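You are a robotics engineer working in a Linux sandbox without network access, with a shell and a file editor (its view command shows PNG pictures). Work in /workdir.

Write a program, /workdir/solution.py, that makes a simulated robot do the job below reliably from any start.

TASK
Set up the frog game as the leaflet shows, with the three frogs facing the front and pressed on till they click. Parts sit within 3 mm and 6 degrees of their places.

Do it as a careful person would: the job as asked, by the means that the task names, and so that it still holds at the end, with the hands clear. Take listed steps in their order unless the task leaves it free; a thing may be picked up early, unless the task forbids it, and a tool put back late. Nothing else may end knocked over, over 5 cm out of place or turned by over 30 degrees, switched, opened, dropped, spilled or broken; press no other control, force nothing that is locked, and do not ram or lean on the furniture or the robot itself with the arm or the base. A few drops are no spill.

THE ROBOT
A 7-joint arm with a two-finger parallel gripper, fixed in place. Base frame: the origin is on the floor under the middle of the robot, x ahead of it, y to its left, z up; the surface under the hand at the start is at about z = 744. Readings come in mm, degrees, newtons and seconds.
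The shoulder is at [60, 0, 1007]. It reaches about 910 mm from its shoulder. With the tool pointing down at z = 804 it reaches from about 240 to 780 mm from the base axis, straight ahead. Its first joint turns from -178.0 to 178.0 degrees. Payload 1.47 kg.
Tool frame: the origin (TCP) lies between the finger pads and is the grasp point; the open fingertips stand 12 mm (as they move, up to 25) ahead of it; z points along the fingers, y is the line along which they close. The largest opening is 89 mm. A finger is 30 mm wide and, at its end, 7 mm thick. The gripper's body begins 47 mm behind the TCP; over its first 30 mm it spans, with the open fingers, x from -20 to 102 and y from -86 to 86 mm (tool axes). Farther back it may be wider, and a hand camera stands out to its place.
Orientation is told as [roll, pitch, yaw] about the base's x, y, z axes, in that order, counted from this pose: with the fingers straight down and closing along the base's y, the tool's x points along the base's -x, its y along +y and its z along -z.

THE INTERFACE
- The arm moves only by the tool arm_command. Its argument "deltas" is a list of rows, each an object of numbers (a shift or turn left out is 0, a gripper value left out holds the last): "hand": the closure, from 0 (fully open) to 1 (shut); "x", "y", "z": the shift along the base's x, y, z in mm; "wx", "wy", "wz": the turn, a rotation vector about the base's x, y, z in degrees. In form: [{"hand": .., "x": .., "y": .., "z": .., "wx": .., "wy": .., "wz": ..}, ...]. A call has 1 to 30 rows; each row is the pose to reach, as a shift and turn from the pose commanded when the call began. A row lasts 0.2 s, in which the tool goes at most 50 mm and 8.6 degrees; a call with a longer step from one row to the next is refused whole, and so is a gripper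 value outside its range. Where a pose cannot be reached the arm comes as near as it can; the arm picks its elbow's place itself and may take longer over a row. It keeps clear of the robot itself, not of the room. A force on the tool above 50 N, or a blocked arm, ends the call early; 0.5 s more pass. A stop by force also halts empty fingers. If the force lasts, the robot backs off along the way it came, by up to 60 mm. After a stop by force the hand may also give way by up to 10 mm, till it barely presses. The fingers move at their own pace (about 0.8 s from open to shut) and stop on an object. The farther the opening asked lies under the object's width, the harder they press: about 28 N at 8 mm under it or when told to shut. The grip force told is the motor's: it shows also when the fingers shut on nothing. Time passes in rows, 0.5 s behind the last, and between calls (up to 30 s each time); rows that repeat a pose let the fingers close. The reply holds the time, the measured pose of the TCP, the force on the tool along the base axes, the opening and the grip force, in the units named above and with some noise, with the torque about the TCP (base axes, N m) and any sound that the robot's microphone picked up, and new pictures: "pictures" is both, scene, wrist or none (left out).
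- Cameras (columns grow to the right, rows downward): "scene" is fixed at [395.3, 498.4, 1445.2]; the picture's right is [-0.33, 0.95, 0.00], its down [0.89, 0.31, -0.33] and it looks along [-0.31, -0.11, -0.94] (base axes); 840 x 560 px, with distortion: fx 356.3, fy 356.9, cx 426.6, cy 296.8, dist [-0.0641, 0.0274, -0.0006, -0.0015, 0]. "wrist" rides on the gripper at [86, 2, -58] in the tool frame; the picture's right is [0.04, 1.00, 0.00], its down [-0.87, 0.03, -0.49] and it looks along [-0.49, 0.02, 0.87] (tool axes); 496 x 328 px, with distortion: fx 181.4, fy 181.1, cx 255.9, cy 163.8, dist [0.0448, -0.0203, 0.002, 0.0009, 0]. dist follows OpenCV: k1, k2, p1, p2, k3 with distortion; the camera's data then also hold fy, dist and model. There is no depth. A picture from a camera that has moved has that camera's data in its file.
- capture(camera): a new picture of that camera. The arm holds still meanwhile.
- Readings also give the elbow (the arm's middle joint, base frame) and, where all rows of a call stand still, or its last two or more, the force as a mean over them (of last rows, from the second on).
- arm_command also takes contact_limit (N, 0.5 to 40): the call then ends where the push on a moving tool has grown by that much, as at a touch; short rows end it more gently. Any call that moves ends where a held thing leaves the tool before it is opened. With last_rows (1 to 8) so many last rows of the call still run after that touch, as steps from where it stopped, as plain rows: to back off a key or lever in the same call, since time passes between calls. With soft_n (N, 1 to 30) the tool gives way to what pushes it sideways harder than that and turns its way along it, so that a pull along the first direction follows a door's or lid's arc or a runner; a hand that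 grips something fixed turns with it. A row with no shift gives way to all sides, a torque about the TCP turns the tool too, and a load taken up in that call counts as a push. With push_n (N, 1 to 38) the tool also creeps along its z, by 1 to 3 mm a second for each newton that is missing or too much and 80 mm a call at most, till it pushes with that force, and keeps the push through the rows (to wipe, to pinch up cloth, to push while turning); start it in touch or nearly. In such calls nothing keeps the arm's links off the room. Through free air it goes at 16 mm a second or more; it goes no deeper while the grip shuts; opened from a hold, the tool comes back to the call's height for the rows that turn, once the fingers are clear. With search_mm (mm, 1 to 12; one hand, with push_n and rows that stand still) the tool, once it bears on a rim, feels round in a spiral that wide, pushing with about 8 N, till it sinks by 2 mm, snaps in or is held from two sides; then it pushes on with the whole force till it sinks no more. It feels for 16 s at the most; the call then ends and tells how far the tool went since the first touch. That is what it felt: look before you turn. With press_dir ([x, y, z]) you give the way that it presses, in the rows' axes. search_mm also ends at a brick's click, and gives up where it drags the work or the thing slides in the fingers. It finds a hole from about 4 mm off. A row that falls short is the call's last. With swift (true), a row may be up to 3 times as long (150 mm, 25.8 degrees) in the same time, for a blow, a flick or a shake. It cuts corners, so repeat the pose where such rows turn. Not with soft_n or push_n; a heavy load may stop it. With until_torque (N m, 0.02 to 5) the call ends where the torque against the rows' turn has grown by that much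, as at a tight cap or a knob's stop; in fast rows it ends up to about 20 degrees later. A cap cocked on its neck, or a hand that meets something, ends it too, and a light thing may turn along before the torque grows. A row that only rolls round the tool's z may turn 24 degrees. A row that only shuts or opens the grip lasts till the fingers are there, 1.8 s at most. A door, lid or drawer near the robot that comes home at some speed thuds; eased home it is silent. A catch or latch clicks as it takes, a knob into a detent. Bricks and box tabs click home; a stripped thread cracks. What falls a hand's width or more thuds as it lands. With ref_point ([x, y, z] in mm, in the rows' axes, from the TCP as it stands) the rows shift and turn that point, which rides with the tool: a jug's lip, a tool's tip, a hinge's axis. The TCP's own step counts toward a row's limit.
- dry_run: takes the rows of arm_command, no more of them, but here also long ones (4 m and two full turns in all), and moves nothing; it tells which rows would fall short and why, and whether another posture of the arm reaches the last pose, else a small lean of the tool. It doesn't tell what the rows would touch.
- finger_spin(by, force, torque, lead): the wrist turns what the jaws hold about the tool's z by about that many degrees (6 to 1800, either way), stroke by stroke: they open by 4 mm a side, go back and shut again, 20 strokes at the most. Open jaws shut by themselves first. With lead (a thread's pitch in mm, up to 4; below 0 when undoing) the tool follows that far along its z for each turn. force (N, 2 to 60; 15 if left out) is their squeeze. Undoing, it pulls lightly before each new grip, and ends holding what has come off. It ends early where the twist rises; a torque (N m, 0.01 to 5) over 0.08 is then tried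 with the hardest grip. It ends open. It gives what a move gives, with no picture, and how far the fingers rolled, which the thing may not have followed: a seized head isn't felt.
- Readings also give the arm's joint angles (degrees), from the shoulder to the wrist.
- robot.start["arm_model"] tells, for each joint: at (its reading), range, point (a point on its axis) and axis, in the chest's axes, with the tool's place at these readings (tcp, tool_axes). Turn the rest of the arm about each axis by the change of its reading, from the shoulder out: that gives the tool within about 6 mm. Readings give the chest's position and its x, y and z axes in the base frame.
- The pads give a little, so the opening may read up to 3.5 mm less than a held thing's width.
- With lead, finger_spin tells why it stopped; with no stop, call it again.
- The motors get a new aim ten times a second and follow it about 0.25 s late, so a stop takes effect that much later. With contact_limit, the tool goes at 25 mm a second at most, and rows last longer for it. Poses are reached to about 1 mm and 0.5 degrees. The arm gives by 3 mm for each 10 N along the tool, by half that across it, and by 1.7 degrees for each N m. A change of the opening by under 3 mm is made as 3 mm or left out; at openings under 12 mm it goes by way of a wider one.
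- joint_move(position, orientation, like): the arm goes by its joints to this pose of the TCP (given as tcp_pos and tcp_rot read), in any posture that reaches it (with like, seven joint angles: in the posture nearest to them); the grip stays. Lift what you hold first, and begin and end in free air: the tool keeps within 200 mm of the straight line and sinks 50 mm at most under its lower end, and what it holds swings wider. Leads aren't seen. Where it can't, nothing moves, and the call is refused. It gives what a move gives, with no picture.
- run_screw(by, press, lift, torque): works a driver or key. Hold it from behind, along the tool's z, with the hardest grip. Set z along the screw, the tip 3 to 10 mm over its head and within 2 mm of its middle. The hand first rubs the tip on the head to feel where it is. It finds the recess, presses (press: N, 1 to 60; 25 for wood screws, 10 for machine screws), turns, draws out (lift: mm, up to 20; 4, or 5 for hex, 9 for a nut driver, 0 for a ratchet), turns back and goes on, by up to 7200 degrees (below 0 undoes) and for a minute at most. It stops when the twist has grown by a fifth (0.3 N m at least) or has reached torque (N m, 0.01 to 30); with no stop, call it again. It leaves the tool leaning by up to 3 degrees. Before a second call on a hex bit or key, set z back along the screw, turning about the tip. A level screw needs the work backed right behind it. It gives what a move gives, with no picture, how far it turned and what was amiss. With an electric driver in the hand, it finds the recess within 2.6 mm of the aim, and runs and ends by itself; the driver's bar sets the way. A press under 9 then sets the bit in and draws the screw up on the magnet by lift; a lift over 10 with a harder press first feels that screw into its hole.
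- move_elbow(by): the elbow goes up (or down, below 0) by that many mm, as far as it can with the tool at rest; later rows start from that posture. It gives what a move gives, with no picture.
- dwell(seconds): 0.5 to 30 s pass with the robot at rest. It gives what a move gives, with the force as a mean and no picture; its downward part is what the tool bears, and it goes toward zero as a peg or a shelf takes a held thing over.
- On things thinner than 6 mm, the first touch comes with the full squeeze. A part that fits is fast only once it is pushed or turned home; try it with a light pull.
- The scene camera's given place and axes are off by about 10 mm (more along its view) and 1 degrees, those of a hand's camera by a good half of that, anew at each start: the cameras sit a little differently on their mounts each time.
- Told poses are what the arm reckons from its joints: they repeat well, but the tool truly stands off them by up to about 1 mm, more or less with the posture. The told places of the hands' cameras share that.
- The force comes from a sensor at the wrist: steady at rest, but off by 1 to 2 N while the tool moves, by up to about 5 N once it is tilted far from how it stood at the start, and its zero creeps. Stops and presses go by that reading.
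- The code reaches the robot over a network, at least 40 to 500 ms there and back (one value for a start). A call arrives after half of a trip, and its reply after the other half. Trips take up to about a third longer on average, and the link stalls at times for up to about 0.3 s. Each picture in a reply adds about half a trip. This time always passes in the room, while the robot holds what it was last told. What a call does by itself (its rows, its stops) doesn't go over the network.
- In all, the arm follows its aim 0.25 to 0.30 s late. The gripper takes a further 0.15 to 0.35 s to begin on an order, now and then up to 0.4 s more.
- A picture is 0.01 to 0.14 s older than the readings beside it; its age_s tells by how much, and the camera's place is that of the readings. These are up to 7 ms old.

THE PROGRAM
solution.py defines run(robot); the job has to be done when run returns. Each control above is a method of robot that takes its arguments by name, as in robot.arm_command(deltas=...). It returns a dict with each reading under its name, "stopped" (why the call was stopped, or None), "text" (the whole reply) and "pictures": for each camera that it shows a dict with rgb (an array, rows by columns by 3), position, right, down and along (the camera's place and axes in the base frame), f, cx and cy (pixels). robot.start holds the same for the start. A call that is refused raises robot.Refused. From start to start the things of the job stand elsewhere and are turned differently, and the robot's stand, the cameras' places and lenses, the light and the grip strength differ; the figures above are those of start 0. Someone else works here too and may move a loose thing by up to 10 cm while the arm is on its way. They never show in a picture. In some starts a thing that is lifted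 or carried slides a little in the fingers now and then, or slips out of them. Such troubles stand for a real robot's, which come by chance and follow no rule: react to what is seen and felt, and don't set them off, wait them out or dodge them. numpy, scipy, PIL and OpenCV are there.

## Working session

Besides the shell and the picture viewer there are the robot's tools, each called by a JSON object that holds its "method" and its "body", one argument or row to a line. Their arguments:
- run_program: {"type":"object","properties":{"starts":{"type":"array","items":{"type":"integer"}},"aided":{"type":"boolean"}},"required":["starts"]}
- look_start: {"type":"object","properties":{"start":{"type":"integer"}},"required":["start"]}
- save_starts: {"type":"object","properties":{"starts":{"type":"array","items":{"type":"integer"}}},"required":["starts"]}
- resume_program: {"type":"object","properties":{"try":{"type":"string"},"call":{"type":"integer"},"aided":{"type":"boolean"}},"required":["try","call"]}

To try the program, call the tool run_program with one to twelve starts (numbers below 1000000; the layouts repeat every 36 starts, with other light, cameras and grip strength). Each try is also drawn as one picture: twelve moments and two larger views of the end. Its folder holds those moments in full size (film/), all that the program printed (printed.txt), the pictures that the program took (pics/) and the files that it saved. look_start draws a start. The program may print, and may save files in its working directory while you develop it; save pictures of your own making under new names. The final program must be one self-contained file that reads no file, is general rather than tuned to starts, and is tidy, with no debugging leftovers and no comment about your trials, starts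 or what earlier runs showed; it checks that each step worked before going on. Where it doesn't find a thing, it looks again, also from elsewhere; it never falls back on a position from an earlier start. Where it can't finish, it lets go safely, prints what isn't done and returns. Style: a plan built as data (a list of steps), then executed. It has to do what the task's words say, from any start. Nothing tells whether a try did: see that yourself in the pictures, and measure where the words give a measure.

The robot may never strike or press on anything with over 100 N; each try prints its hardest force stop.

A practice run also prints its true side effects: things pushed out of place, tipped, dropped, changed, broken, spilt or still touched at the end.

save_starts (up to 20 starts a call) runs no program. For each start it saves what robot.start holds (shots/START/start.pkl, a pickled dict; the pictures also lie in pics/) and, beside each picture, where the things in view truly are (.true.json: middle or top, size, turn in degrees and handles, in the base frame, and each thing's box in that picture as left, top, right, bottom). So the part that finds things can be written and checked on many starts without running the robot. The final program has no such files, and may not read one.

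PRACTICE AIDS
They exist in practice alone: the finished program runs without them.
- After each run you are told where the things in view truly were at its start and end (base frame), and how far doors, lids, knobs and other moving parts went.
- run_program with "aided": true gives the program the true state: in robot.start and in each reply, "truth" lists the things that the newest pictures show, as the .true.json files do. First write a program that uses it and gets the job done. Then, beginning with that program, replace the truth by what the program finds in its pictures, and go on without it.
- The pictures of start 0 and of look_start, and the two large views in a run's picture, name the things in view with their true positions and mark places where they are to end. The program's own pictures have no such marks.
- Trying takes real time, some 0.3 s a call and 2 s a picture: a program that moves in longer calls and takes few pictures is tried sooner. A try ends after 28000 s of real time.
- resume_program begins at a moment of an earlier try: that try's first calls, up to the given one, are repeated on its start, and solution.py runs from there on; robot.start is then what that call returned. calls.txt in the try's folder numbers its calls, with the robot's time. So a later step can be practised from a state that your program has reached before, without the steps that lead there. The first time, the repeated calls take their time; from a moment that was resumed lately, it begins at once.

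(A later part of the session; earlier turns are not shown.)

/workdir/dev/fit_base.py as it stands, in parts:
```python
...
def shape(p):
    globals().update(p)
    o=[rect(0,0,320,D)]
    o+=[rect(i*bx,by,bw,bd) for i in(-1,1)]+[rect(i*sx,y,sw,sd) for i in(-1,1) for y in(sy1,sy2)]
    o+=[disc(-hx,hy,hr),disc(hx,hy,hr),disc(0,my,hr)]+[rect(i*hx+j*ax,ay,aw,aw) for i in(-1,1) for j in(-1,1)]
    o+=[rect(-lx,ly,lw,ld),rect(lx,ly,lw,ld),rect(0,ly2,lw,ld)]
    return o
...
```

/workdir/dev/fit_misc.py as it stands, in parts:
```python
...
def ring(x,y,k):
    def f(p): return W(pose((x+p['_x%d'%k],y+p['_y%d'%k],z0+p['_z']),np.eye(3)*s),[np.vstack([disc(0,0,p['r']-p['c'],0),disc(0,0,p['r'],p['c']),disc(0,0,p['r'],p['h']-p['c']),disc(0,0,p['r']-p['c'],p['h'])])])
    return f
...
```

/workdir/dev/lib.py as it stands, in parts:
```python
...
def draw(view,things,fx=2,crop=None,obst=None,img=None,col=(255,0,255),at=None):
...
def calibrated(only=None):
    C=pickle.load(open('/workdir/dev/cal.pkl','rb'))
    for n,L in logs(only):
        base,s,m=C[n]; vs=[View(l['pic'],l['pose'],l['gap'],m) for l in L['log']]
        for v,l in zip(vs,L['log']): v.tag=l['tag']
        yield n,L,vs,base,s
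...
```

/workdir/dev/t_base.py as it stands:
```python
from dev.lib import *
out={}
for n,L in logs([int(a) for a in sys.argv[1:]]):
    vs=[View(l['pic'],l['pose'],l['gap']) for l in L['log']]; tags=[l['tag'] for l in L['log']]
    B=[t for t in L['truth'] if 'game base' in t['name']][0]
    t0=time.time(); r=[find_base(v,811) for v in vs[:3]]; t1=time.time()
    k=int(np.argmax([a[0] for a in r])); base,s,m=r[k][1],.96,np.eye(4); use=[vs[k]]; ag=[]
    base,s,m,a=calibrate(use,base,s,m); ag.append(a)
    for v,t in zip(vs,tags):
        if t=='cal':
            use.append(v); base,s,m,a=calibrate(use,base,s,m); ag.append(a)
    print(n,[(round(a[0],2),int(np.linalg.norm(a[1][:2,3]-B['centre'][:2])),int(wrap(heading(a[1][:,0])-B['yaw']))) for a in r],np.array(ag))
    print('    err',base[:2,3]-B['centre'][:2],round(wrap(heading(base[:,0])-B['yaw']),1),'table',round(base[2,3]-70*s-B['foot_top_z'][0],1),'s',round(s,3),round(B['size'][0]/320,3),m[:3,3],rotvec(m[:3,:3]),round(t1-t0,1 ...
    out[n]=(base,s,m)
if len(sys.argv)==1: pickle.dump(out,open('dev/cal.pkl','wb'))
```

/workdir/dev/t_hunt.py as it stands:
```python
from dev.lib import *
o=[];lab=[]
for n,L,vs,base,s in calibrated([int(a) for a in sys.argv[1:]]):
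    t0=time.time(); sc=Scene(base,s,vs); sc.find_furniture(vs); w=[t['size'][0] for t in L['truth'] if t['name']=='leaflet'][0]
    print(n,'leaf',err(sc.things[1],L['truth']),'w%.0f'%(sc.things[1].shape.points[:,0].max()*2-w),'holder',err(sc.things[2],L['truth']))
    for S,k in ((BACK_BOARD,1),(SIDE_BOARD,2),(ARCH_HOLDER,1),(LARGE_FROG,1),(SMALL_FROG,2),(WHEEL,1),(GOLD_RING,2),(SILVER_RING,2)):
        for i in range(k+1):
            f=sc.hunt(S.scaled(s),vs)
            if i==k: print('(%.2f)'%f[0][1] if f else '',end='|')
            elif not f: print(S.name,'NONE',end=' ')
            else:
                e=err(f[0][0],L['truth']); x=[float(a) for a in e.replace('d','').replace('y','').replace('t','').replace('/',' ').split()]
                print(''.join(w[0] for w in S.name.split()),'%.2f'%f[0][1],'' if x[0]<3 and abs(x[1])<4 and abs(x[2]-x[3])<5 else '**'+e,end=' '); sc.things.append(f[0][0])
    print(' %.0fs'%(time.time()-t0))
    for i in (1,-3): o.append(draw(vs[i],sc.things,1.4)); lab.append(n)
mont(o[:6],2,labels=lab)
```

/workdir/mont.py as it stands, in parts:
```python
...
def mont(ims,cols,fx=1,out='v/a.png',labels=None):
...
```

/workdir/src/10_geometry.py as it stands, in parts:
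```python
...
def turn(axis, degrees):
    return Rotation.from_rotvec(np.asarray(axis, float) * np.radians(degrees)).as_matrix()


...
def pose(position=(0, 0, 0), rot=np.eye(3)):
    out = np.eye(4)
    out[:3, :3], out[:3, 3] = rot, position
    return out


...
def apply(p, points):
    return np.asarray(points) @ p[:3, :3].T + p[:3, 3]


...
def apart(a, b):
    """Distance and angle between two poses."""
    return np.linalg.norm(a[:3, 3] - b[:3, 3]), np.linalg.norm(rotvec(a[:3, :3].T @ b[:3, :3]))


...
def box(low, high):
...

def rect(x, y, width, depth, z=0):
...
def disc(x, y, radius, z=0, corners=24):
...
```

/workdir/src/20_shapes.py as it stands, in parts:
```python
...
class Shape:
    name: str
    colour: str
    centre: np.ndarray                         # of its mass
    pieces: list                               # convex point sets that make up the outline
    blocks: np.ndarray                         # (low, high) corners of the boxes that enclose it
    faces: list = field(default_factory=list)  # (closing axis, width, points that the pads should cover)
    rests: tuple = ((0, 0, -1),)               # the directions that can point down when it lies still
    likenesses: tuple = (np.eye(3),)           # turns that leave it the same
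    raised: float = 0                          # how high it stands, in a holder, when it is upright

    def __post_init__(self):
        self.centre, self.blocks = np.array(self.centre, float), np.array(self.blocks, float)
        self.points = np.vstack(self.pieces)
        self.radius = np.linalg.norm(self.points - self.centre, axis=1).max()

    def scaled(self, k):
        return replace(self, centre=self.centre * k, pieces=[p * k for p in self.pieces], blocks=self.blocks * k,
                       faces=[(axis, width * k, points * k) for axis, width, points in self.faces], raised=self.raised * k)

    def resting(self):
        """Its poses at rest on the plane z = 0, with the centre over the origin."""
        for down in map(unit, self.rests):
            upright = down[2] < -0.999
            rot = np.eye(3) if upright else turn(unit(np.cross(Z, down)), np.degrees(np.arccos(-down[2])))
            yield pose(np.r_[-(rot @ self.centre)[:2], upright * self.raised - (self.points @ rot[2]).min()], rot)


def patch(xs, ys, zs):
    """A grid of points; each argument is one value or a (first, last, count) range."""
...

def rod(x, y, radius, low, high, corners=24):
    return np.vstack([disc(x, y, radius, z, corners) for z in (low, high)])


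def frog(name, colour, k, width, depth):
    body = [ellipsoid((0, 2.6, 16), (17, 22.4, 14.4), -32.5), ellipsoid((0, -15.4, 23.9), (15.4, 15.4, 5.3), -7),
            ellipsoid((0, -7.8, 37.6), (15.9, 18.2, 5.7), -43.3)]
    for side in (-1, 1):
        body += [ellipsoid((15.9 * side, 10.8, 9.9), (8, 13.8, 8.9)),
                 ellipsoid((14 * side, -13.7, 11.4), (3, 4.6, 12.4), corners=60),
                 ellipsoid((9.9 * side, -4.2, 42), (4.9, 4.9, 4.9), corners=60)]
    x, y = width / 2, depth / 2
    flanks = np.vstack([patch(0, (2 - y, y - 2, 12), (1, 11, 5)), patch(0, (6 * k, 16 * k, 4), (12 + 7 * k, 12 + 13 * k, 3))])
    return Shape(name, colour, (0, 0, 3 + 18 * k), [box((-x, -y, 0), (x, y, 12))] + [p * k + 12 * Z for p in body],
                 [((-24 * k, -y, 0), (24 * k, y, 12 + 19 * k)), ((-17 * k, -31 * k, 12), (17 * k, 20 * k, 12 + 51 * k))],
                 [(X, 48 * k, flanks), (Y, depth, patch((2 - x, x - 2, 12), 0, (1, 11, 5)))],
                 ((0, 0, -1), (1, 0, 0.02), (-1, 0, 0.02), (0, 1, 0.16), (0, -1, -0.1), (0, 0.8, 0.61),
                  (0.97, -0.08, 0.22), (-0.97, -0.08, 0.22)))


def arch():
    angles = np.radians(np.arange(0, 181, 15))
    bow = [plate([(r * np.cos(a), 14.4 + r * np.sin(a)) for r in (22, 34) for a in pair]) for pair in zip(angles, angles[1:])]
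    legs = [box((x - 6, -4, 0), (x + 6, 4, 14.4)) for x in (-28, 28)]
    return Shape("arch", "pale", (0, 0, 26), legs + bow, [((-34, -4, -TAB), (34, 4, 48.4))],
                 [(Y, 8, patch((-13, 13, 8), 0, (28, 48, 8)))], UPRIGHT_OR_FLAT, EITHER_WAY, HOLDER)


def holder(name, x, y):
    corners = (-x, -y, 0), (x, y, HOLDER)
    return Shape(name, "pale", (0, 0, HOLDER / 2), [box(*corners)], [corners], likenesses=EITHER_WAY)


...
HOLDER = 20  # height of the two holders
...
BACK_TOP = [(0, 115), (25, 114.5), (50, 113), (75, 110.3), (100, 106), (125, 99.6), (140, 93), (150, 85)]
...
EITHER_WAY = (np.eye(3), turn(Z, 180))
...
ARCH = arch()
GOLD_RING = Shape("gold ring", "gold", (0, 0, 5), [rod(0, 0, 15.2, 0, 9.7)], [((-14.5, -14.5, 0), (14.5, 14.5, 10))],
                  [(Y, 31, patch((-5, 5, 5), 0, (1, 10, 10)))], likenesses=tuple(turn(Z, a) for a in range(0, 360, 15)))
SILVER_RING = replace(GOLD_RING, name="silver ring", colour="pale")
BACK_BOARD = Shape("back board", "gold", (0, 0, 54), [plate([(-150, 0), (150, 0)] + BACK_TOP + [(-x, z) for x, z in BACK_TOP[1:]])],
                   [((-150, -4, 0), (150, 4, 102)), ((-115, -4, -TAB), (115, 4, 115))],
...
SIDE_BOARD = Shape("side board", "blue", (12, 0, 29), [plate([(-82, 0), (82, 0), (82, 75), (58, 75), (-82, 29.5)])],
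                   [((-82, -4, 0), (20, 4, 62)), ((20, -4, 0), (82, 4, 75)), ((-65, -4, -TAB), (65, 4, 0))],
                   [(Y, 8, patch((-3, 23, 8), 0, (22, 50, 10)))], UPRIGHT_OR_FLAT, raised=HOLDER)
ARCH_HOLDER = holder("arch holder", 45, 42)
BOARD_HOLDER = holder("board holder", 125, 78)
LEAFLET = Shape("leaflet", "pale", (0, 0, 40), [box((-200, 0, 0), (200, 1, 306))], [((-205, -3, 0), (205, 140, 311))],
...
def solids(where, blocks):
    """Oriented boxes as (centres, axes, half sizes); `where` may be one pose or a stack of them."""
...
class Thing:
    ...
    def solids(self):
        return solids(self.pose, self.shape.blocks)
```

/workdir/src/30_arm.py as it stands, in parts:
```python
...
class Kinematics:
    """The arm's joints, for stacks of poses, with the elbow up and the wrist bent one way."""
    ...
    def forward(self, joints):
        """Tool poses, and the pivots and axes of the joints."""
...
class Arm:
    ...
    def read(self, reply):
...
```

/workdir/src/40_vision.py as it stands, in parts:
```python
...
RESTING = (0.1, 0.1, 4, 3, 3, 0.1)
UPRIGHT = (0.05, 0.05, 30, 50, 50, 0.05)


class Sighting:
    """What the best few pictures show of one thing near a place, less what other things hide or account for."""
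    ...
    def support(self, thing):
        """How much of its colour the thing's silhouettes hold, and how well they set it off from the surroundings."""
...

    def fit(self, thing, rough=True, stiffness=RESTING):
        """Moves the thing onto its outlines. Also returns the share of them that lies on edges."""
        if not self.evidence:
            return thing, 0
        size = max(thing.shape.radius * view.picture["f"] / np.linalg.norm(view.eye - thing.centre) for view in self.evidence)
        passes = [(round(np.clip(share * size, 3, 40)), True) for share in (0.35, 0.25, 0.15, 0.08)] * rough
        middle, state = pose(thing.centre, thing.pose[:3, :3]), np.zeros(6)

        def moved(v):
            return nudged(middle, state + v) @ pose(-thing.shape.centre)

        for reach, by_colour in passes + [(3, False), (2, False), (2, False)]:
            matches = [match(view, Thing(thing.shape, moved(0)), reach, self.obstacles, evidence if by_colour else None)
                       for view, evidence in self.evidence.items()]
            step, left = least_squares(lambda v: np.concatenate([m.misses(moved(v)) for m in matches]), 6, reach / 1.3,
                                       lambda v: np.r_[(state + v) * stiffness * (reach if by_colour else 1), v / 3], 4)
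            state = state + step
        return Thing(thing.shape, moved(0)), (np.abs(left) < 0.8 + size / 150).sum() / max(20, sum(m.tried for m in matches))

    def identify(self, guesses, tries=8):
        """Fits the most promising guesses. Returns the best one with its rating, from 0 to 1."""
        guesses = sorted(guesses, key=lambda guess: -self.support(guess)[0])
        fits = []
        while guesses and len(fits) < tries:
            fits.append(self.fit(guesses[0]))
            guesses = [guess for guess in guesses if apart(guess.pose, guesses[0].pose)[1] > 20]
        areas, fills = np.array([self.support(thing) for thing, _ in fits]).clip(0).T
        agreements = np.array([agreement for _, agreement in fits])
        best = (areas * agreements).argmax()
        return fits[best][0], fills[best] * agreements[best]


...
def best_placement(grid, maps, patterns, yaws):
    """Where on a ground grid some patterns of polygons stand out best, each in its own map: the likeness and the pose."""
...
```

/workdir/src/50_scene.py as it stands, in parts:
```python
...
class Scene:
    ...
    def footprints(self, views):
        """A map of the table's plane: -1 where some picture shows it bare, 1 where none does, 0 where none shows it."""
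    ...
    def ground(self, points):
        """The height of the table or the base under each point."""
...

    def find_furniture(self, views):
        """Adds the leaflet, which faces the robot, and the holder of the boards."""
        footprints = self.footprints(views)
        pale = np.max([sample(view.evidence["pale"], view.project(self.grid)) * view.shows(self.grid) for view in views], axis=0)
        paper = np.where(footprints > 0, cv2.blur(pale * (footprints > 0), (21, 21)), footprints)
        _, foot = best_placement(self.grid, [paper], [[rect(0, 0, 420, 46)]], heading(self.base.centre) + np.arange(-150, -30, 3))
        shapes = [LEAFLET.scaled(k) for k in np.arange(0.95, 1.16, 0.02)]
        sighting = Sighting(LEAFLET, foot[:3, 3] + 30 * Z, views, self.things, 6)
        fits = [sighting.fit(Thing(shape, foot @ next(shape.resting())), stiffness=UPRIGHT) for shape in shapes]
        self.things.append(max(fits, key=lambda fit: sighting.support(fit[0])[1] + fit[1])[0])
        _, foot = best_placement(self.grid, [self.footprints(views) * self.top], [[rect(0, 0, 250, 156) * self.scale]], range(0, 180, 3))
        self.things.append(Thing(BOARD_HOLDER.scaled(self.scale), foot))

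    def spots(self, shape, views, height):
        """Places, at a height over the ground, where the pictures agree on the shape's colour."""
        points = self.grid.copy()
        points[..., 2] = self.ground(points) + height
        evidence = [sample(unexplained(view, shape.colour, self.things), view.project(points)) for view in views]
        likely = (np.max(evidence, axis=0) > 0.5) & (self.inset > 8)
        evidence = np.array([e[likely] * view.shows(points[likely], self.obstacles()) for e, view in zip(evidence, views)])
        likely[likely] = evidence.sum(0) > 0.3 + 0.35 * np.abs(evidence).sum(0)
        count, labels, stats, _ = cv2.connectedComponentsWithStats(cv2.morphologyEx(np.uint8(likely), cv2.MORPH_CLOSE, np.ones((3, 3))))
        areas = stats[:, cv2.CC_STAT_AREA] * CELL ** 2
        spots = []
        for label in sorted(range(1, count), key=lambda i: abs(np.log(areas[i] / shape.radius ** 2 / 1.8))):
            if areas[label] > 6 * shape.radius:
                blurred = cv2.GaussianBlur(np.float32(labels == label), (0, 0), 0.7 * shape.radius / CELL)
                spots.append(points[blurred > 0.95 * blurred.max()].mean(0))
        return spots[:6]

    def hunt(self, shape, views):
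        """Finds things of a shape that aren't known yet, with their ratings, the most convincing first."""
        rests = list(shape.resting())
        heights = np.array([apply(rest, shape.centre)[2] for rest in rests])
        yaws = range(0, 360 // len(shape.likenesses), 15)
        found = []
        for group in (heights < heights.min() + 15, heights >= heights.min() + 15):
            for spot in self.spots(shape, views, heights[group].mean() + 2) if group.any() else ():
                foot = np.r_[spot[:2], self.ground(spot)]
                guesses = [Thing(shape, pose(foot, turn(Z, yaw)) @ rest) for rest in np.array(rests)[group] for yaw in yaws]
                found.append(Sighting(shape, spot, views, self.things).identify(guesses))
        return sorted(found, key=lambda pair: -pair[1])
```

View /workdir/v/a.png

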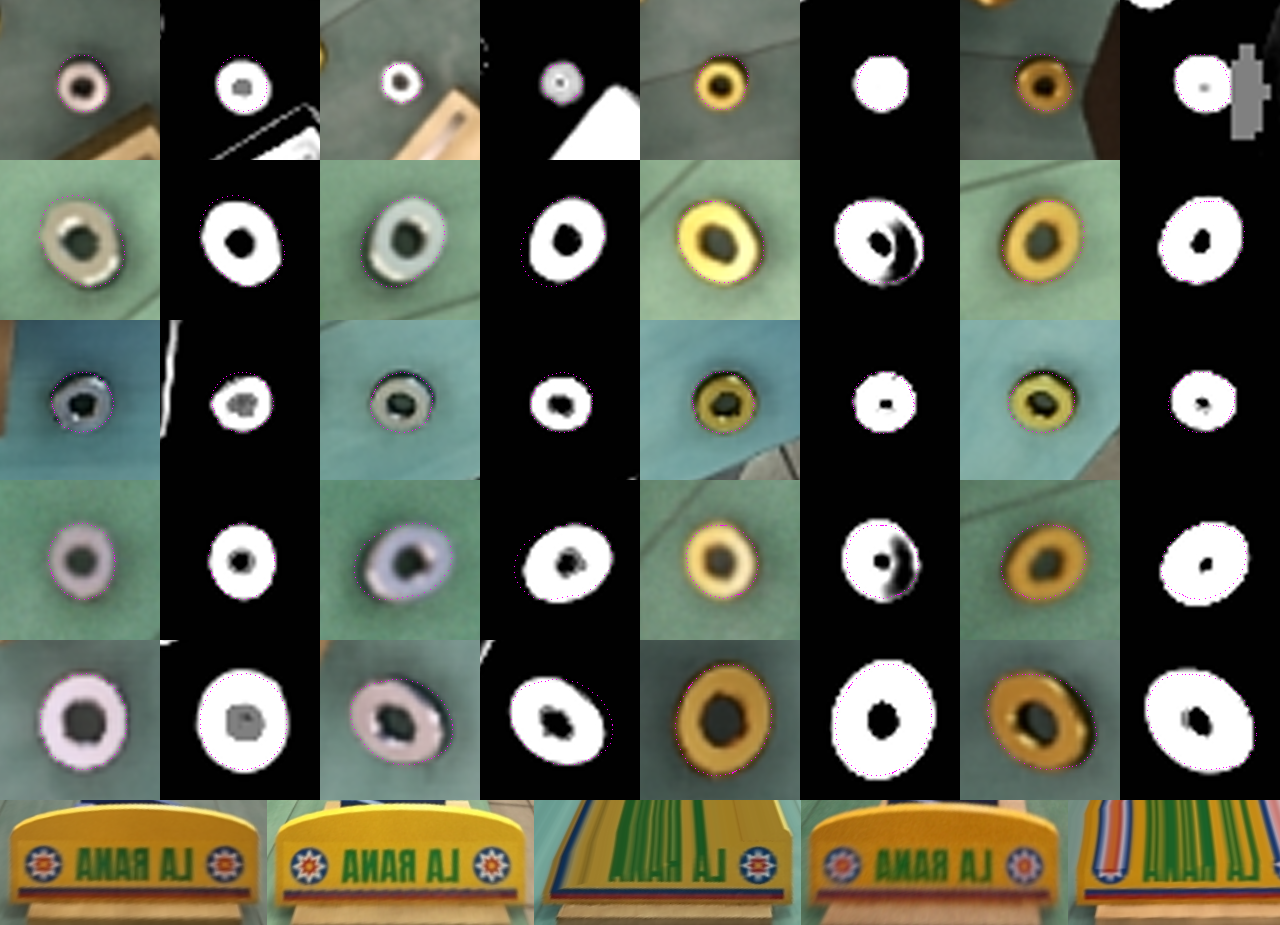

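```bash
cd /workdir && python3 - <<'E'
s=open('src/20_shapes.py').read()
s=s.replace("    raised: float = 0                          # how high it stands, in a holder, when it is upright\n",
"""    raised: float = 0                          # the height of its origin when it waits upright
    holder: str = ""                           # what it waits in
    slots: tuple = ()                          # where along y it takes other things
""")
s=s.replace("raised=self.raised * k)","raised=self.raised * k,\n                       slots=np.multiply(self.slots, k))")
s=s.replace("upright * self.raised - (self.points @ rot[2]).min()]","self.raised if upright else -(self.points @ rot[2]).min()]")
s=s.replace("UPRIGHT_OR_FLAT, EITHER_WAY, HOLDER)\n\n","UPRIGHT_OR_FLAT, EITHER_WAY, HOLDER, \"arch holder\")\n\n")
s=s.replace("UPRIGHT_OR_FLAT, EITHER_WAY, HOLDER)\nSIDE","UPRIGHT_OR_FLAT, EITHER_WAY, HOLDER, \"board holder\")\nSIDE")
s=s.replace("UPRIGHT_OR_FLAT, raised=HOLDER)","UPRIGHT_OR_FLAT, raised=HOLDER, holder=\"board holder\")")
s=s.replace("              likenesses=EITHER_WAY)\nARCH","              likenesses=EITHER_WAY, raised=13.9)\nARCH")
s=s.replace("def holder(name, x, y):","def holder(name, x, y, slots):").replace("[corners], likenesses=EITHER_WAY)","[corners], likenesses=EITHER_WAY, slots=slots)")
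s=s.replace('45, 42)','45, 42, (-24, 24))').replace('125, 78)','125, 78, (-58, 0, 58))')
s=s.replace("[(-150, 0), (150, 0)] + BACK_TOP","[(-150, 18), (150, 18)] + BACK_TOP")
a=s.index('GOLD_RING = '); b=s.index('BACK_BOARD = ')
s=s[:a]+'GOLD_RING = ring("gold ring", "gold")\nSILVER_RING = ring("silver ring", "pale")\n'+s[b:]
s=s.replace('def holder(','''def ring(name, colour):
    rims = [disc(0, 0, radius, z, 16) for radius in (7.6, 15.2) for z in (7.5, 9.7)]
    return Shape(name, colour, (0, 0, 5), [np.vstack([rim[[i - 1, i]] for rim in rims]) for i in range(16)],
                 [((-14.5, -14.5, 0), (14.5, 14.5, 10))], [(Y, 31, patch((-5, 5, 5), 0, (1, 10, 10)))],
                 likenesses=tuple(turn(Z, a) for a in range(0, 360, 15)))


def holder(''')
a=s.index('def rod('); b=s.index('def frog(')
s=s[:a]+s[b:]
open('src/20_shapes.py','w').write(s)

s=open('src/40_vision.py').read()
s=s.replace("def identify(self, guesses, tries=8):","def identify(self, guesses, **options):").replace("len(fits) < tries","len(fits) < 8").replace("self.fit(guesses[0])","self.fit(guesses[0], **options)")
s=s.replace("UPRIGHT = (0.05, 0.05, 30, 50, 50, 0.05)\n","UPRIGHT = (0.05, 0.05, 30, 50, 50, 0.05)\nSLOTTED = (2, 2, 10, 6, 15, 3)\n")
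open('src/40_vision.py','w').write(s)

s=open('src/50_scene.py').read()
s=s.replace('''    def find_furniture(self, views):
        """Adds the leaflet, which faces the robot, and the holder of the boards."""''','''    def find_leaflet(self, views):
        """The leaflet stands behind the base and faces the robot."""''')
a=s.index("        self.things.append(max(fits"); b=s.index('    def spots(')
s=s[:a]+'''        return max(fits, key=lambda fit: sighting.support(fit[0])[1] + fit[1])[0]

    def find_holder(self, shape, contents, views):
        """Finds a holder by its footprint; what stands in its slots tells which way it is turned."""
        _, foot = best_placement(self.grid, [self.footprints(views) * self.top], [[rect(0, 0, *2 * shape.blocks[0, 1, :2])]], range(0, 180, 3))
        sighting = Sighting(shape, apply(foot, shape.centre), views, self.things, 6)
        fits = [sighting.fit(Thing(shape, foot @ pose(rot=turn(Z, yaw))), False, UPRIGHT, 6) for yaw in (0, 90)]
        return max(fits, key=lambda fit: 2 * fit[1] + max(sighting.fit(Thing(contents, slot), False, SLOTTED)[1] for slot in fit[0].slots))

'''+s[b:]
a=s.index("        rests = list(shape.resting())")
s=s[:a]+'''        rests = list(shape.resting())[bool(shape.holder):]
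        yaws = range(0, 360 if len(rests) > 1 else 360 // len(shape.likenesses), 15)
        found = []
        for spot in self.spots(shape, views, np.mean([apply(rest, shape.centre)[2] for rest in rests]) + 2):
            foot = np.r_[spot[:2], self.ground(spot)]
            guesses = [Thing(shape, pose(foot, turn(Z, yaw)) @ rest) for rest in rests for yaw in yaws]
            found.append(Sighting(shape, spot, views, self.things).identify(guesses))
        for slot in (slot for thing in self.things if thing.shape.name == shape.holder for slot in thing.slots):
            if all(apart(slot, thing.pose)[0] > 12 for thing in self.things):
                guesses = [Thing(shape, slot @ pose(rot=rot)) for rot in EITHER_WAY]
                found.append(Sighting(shape, guesses[0].centre, views, self.things).identify(guesses, rough=False, stiffness=SLOTTED))
        return sorted(found, key=lambda pair: -pair[1])


'''
open('src/50_scene.py','w').write(s)
s=open('src/40_vision.py').read()
s=s.replace("rough=True, stiffness=RESTING):","rough=True, stiffness=RESTING, leeway=3):").replace("passes + [(3, False), (2, False), (2, False)]","passes + [(reach, False) for reach in (*range(leeway, 1, -1), 2)]")
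open('src/40_vision.py','w').write(s)
s=open('src/20_shapes.py').read()
s=s.replace('''        return solids(self.pose, self.shape.blocks)
''','''        return solids(self.pose, self.shape.blocks)

    @property
    def slots(self):
        return [self.pose @ pose((0, y, self.shape.blocks[0, 1, 2])) for y in self.shape.slots]
''')
open('src/20_shapes.py','w').write(s)
s=open('dev/t_hunt.py').read()
s=s.replace("sc.find_furniture(vs);","sc.things.append(sc.find_leaflet(vs));")
a=s.index("    print(n,'leaf'"); b=s.index("    for S,k")
s=s[:a]+'''    print(n,end=' ')
    for H,C in ((BOARD_HOLDER,SIDE_BOARD),(ARCH_HOLDER,ARCH)):
        h,r=sc.find_holder(H.scaled(s),C.scaled(s),vs); sc.things.append(h); print('%.2f'%r,err(h,L['truth'])[:-5],end=' ')
'''+s[b:].replace('(ARCH_HOLDER,1)','(ARCH,2)')
open('dev/t_hunt.py','w').write(s)
E
python3 -m dev.t_hunt; ls runs/013_start111 runs/013_start111/pics | head -14; df -h . | tail -1; grep -n "def press" -A22 x_exp.py | head -50
```

```text
108 0.69 d1.3 y-90 0.89 d1.4 y-0 bb 0.74  (0.00)|sb 0.62  sb 0.59  |a 0.83  a 0.60  (0.00)|gf 0.56  (0.13)|gf 0.72  gf 0.70  |pw 0.63  |gr 0.84  gr 0.81  |sr 0.94  sr 0.93  (0.09)| 17s
109 0.63 d0.5 y90 0.80 d0.6 y-1 bb 0.64  (0.00)|sb 0.71  sb 0.00  |a 0.75  a 0.77  (0.15)|gf 0.79  (0.00)|gf 0.75  gf 0.72  |pw 0.69  |gr 0.84  gr 0.56  |sr 0.95  sr 0.90  (0.12)| 17s
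110 0.60 d2.2 y-90 0.73 d1.3 y0 bb 0.68  (0.00)|sb 0.66  sb 0.00  |a 0.91  a 0.74  (0.19)|gf 0.73  (0.00)|gf 0.81  gf 0.74  |pw 0.65  |gr 0.91  gr 0.90  |sr 0.86  sr 0.64  (0.15)| 21s
111 0.68 d0.6 y90 0.82 d0.3 y0 bb 0.69  (0.00)|sb 0.74  sb 0.00  |a 0.77  a 0.74  (0.00)|gf 0.59  |gf 0.69  gf 0.68  |pw 0.80  (0.00)|gr 0.69  gr 0.44  |sr 0.86  sr 0.71  (0.24)| 17s
113 0.64 d0.6 y90 0.88 d0.8 y0 bb 0.65  (0.00)|sb 0.54  sb 0.00  |a 0.65  a 0.58  (0.00)|gf 0.61  |gf 0.57  gf 0.46  |pw 0.60  |gr 0.77  gr 0.65  |sr 0.85  sr 0.78  (0.10)| 15s
114 0.61 d0.6 y90 0.82 d0.7 y0 bb 0.59  (0.00)|sb 0.73  sb 0.34  |a 0.82  a 0.77  (0.00)|gf 0.78  (0.05)|gf 0.73  gf 0.68  |pw 0.72  |gr 0.89  gr 0.79  |sr 0.93  sr 0.85  | 15s
116 0.68 d1.4 y90 0.74 d2.0 y0 bb 0.70  (0.00)|sb 0.72  sb 0.00  |a 0.61  a 0.38  (0.00)|gf 0.62  |gf 0.68  gf 0.60  |pw 0.58  |gr 0.68  gr 0.62  |sr 0.67  sr 0.61  (0.12)| 15s
120 0.71 d0.9 y90 0.74 d0.8 y0 bb 0.81  (0.00)|sb 0.54  sb 0.36  |a 0.87  a 0.85  (0.00)|gf 0.59  (0.00)|gf 0.65  gf 0.62  |pw 0.85  |gr 0.93  gr 0.88  |sr 0.81  sr 0.78  (0.19)| 17s
122 0.67 d1.1 y-90 0.86 d1.0 y-0 bb 0.67  (0.00)|sb 0.78  sb 0.00  |a 0.82  a 0.77  (0.00)|gf 0.57  |gf 0.74  gf 0.73  |pw 0.67  |gr 0.62  gr 0.53  |sr 0.70  sr 0.69  (0.00)| 14s
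126 0.69 d1.2 y-90 0.81 d1.4 y0 bb 0.74  (0.00)|sb 0.65  sb 0.07  |a 0.77  a 0.55  (0.09)|gf 0.73  (0.00)|gf 0.70  gf 0.65  |pw 0.66  (0.00)|gr 0.88  gr 0.82  |sr 0.87  sr 0.85  (0.14)| 21s
129 0.56 d1.9 y-90 0.78 d1.8 y0 bb 0.67  (0.00)|sb 0.63  sb 0.22  |a 0.62  a 0.50  (0.15)|gf 0.60  |gf 0.49  gf 0.31  |pw 0.59  (0.00)|gr 0.86  gr 0.76  |sr 0.81  sr 0.79  (0.12)| 17s
130 0.62 d1.3 y90 0.86 d1.1 y-0 bb 0.66  (0.00)|sb 0.61  sb 0.58  |a 0.79  a 0.73  (0.30)|gf 0.72  (0.00)|gf 0.64  gf 0.61  |pw 0.63  (0.00)|gr 0.81  gr 0.81  |sr 0.76  sr 0.76  (0.29)| 21s
135 0.65 d0.4 y90 0.86 d0.4 y-0 bb 0.69  (0.00)|sb 0.70  sb 0.00  |a 0.82  a 0.70  (0.00)|gf 0.74  |gf 0.73  gf 0.61  |pw 0.67  |gr 0.89  gr 0.46  |sr 0.91  sr 0.84  (0.09)| 15s
138 0.66 d1.1 y90 0.80 d0.1 y-0 bb 0.64  (0.00)|sb 0.68  sb 0.48  |a 0.78  a 0.74  (0.00)|gf 0.73  (0.00)|gf 0.70  gf 0.65  |pw 0.83  (0.00)|gr 0.91  gr 0.88  |sr 0.93  sr 0.90  | 15s
142 0.49 d1.1 y90 0.74 d0.4 y-0 bb 0.65  (0.00)|sb 0.63  sb 0.12  |a 0.71  a 0.66  (0.26)|gf 0.60  |gf 0.65  gf 0.59  |pw 0.71  |gr 0.59  gr 0.40  |sr 0.74  sr 0.73  (0.44)| 18s
runs/013_start111:
calls.txt
film
film.png
log.pkl
pics
printed.txt
solution.py

runs/013_start111/pics:
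000_scene.json
000_scene.png
000_wrist.json
000_wrist.png
/dev/vda        252G  2.0G   80G   3% /
```

```bash
cd /workdir
cat > dev/t_v.py <<'E'
from dev.lib import *
o=[]
for n,L,vs,base,s in calibrated([109,120]):
    print(L['start']['arm_model']['range'],L['start']['chest position'])
    k=Kinematics(L['start']); print(k.forward(np.array([[0,0,0,90,0,90,0.]]))[1])
    c=(-60,-130,-330),(165,130,-250)
    t=Thing(Shape('s','x',(0,0,0),[box(*c)],[c]),pose(L['start']['chest position']))
    for i in (0,1): o.append(draw(vs[i],[t],1.4)[230:])
    print(list(L['start'].keys()), L['start']['pictures']['scene']['position'])
mont(o,2)
E
python3 -m dev.t_v; grep -n "0.6" -B8 -A8 x_exp.py | head -50
```

```text
[[-175.0, 175.0], [-116.0, 118.0], [-175.0, 175.0], [-3.0, 181.0], [-175.0, 175.0], [-95.0, 178.0], [-175.0, 175.0]] [-0.1, 0.1, 1007.1]
[[[  59.9     0.1  1007.1 ]
  [  59.9     0.1  1007.1 ]
  [  59.85    0.14 1300.06]
  [ 112.37    0.08 1300.07]
  [ 454.87    0.17 1377.62]
  [ 454.87    0.17 1377.62]
  [ 530.87    0.17 1280.64]]]
['stopped', 'text', 't', 'tcp_pos', 'tcp_rot', 'force', 'ft_torque', 'finger_gap', 'gripper_force', 'joint angles', 'elbow', 'chest position', 'chest axes', 'truth', 'pictures', 'arm_model'] [ 396.6  643.  1291.3]
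[[-175.0, 175.0], [-116.0, 118.0], [-175.0, 175.0], [-3.0, 181.0], [-175.0, 175.0], [-95.0, 178.0], [-175.0, 175.0]] [-0.0, -0.1, 1007.1]
[[[  60.     -0.1  1007.1 ]
  [  60.     -0.1  1007.1 ]
  [  60.02   -0.06 1300.11]
  [ 112.48   -0.06 1300.06]
  [ 454.9    -0.11 1377.63]
  [ 454.9    -0.11 1377.63]
  [ 530.98   -0.16 1280.63]]]
['stopped', 'text', 't', 'tcp_pos', 'tcp_rot', 'force', 'ft_torque', 'finger_gap', 'gripper_force', 'joint angles', 'elbow', 'chest position', 'chest axes', 'truth', 'pictures', 'arm_model'] [ 396.3 -643.8 1436.6]
```

View /workdir/v/a.png

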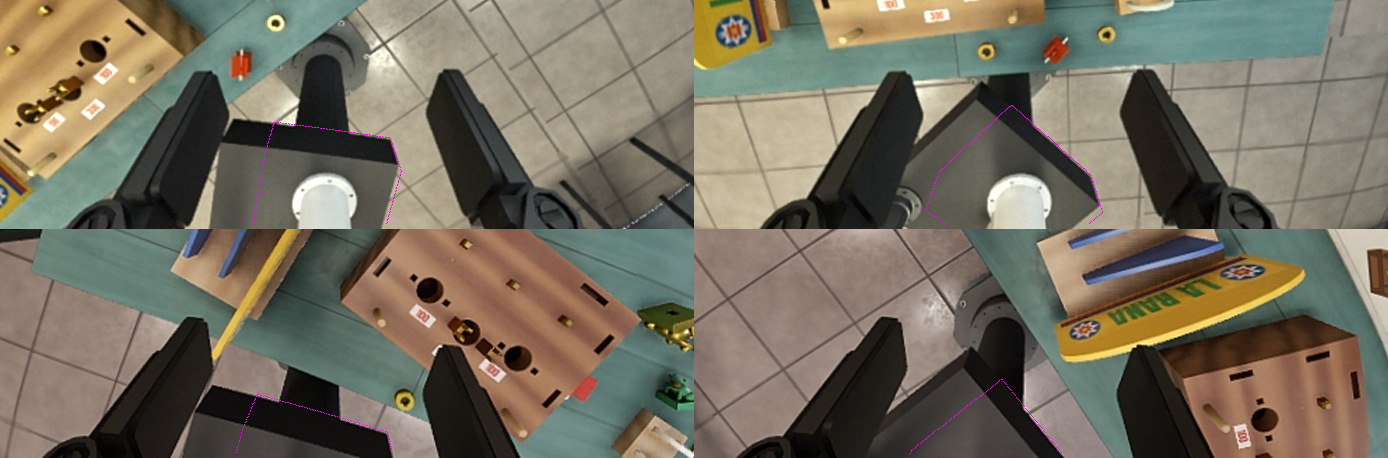

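```bash
cd /workdir && cat > dev/t_v.py <<'E'
from dev.lib import *
o=[]
for n,L,vs,base,s in calibrated([109,110]):
    o.append(draw(vs[2],[],1.4)); o.append(cv2.resize(L['start']['pictures']['scene']['rgb'][...,::-1],(690,460)))
mont(o,2)
E
python3 -m dev.t_v
```

```text
(no output)
```

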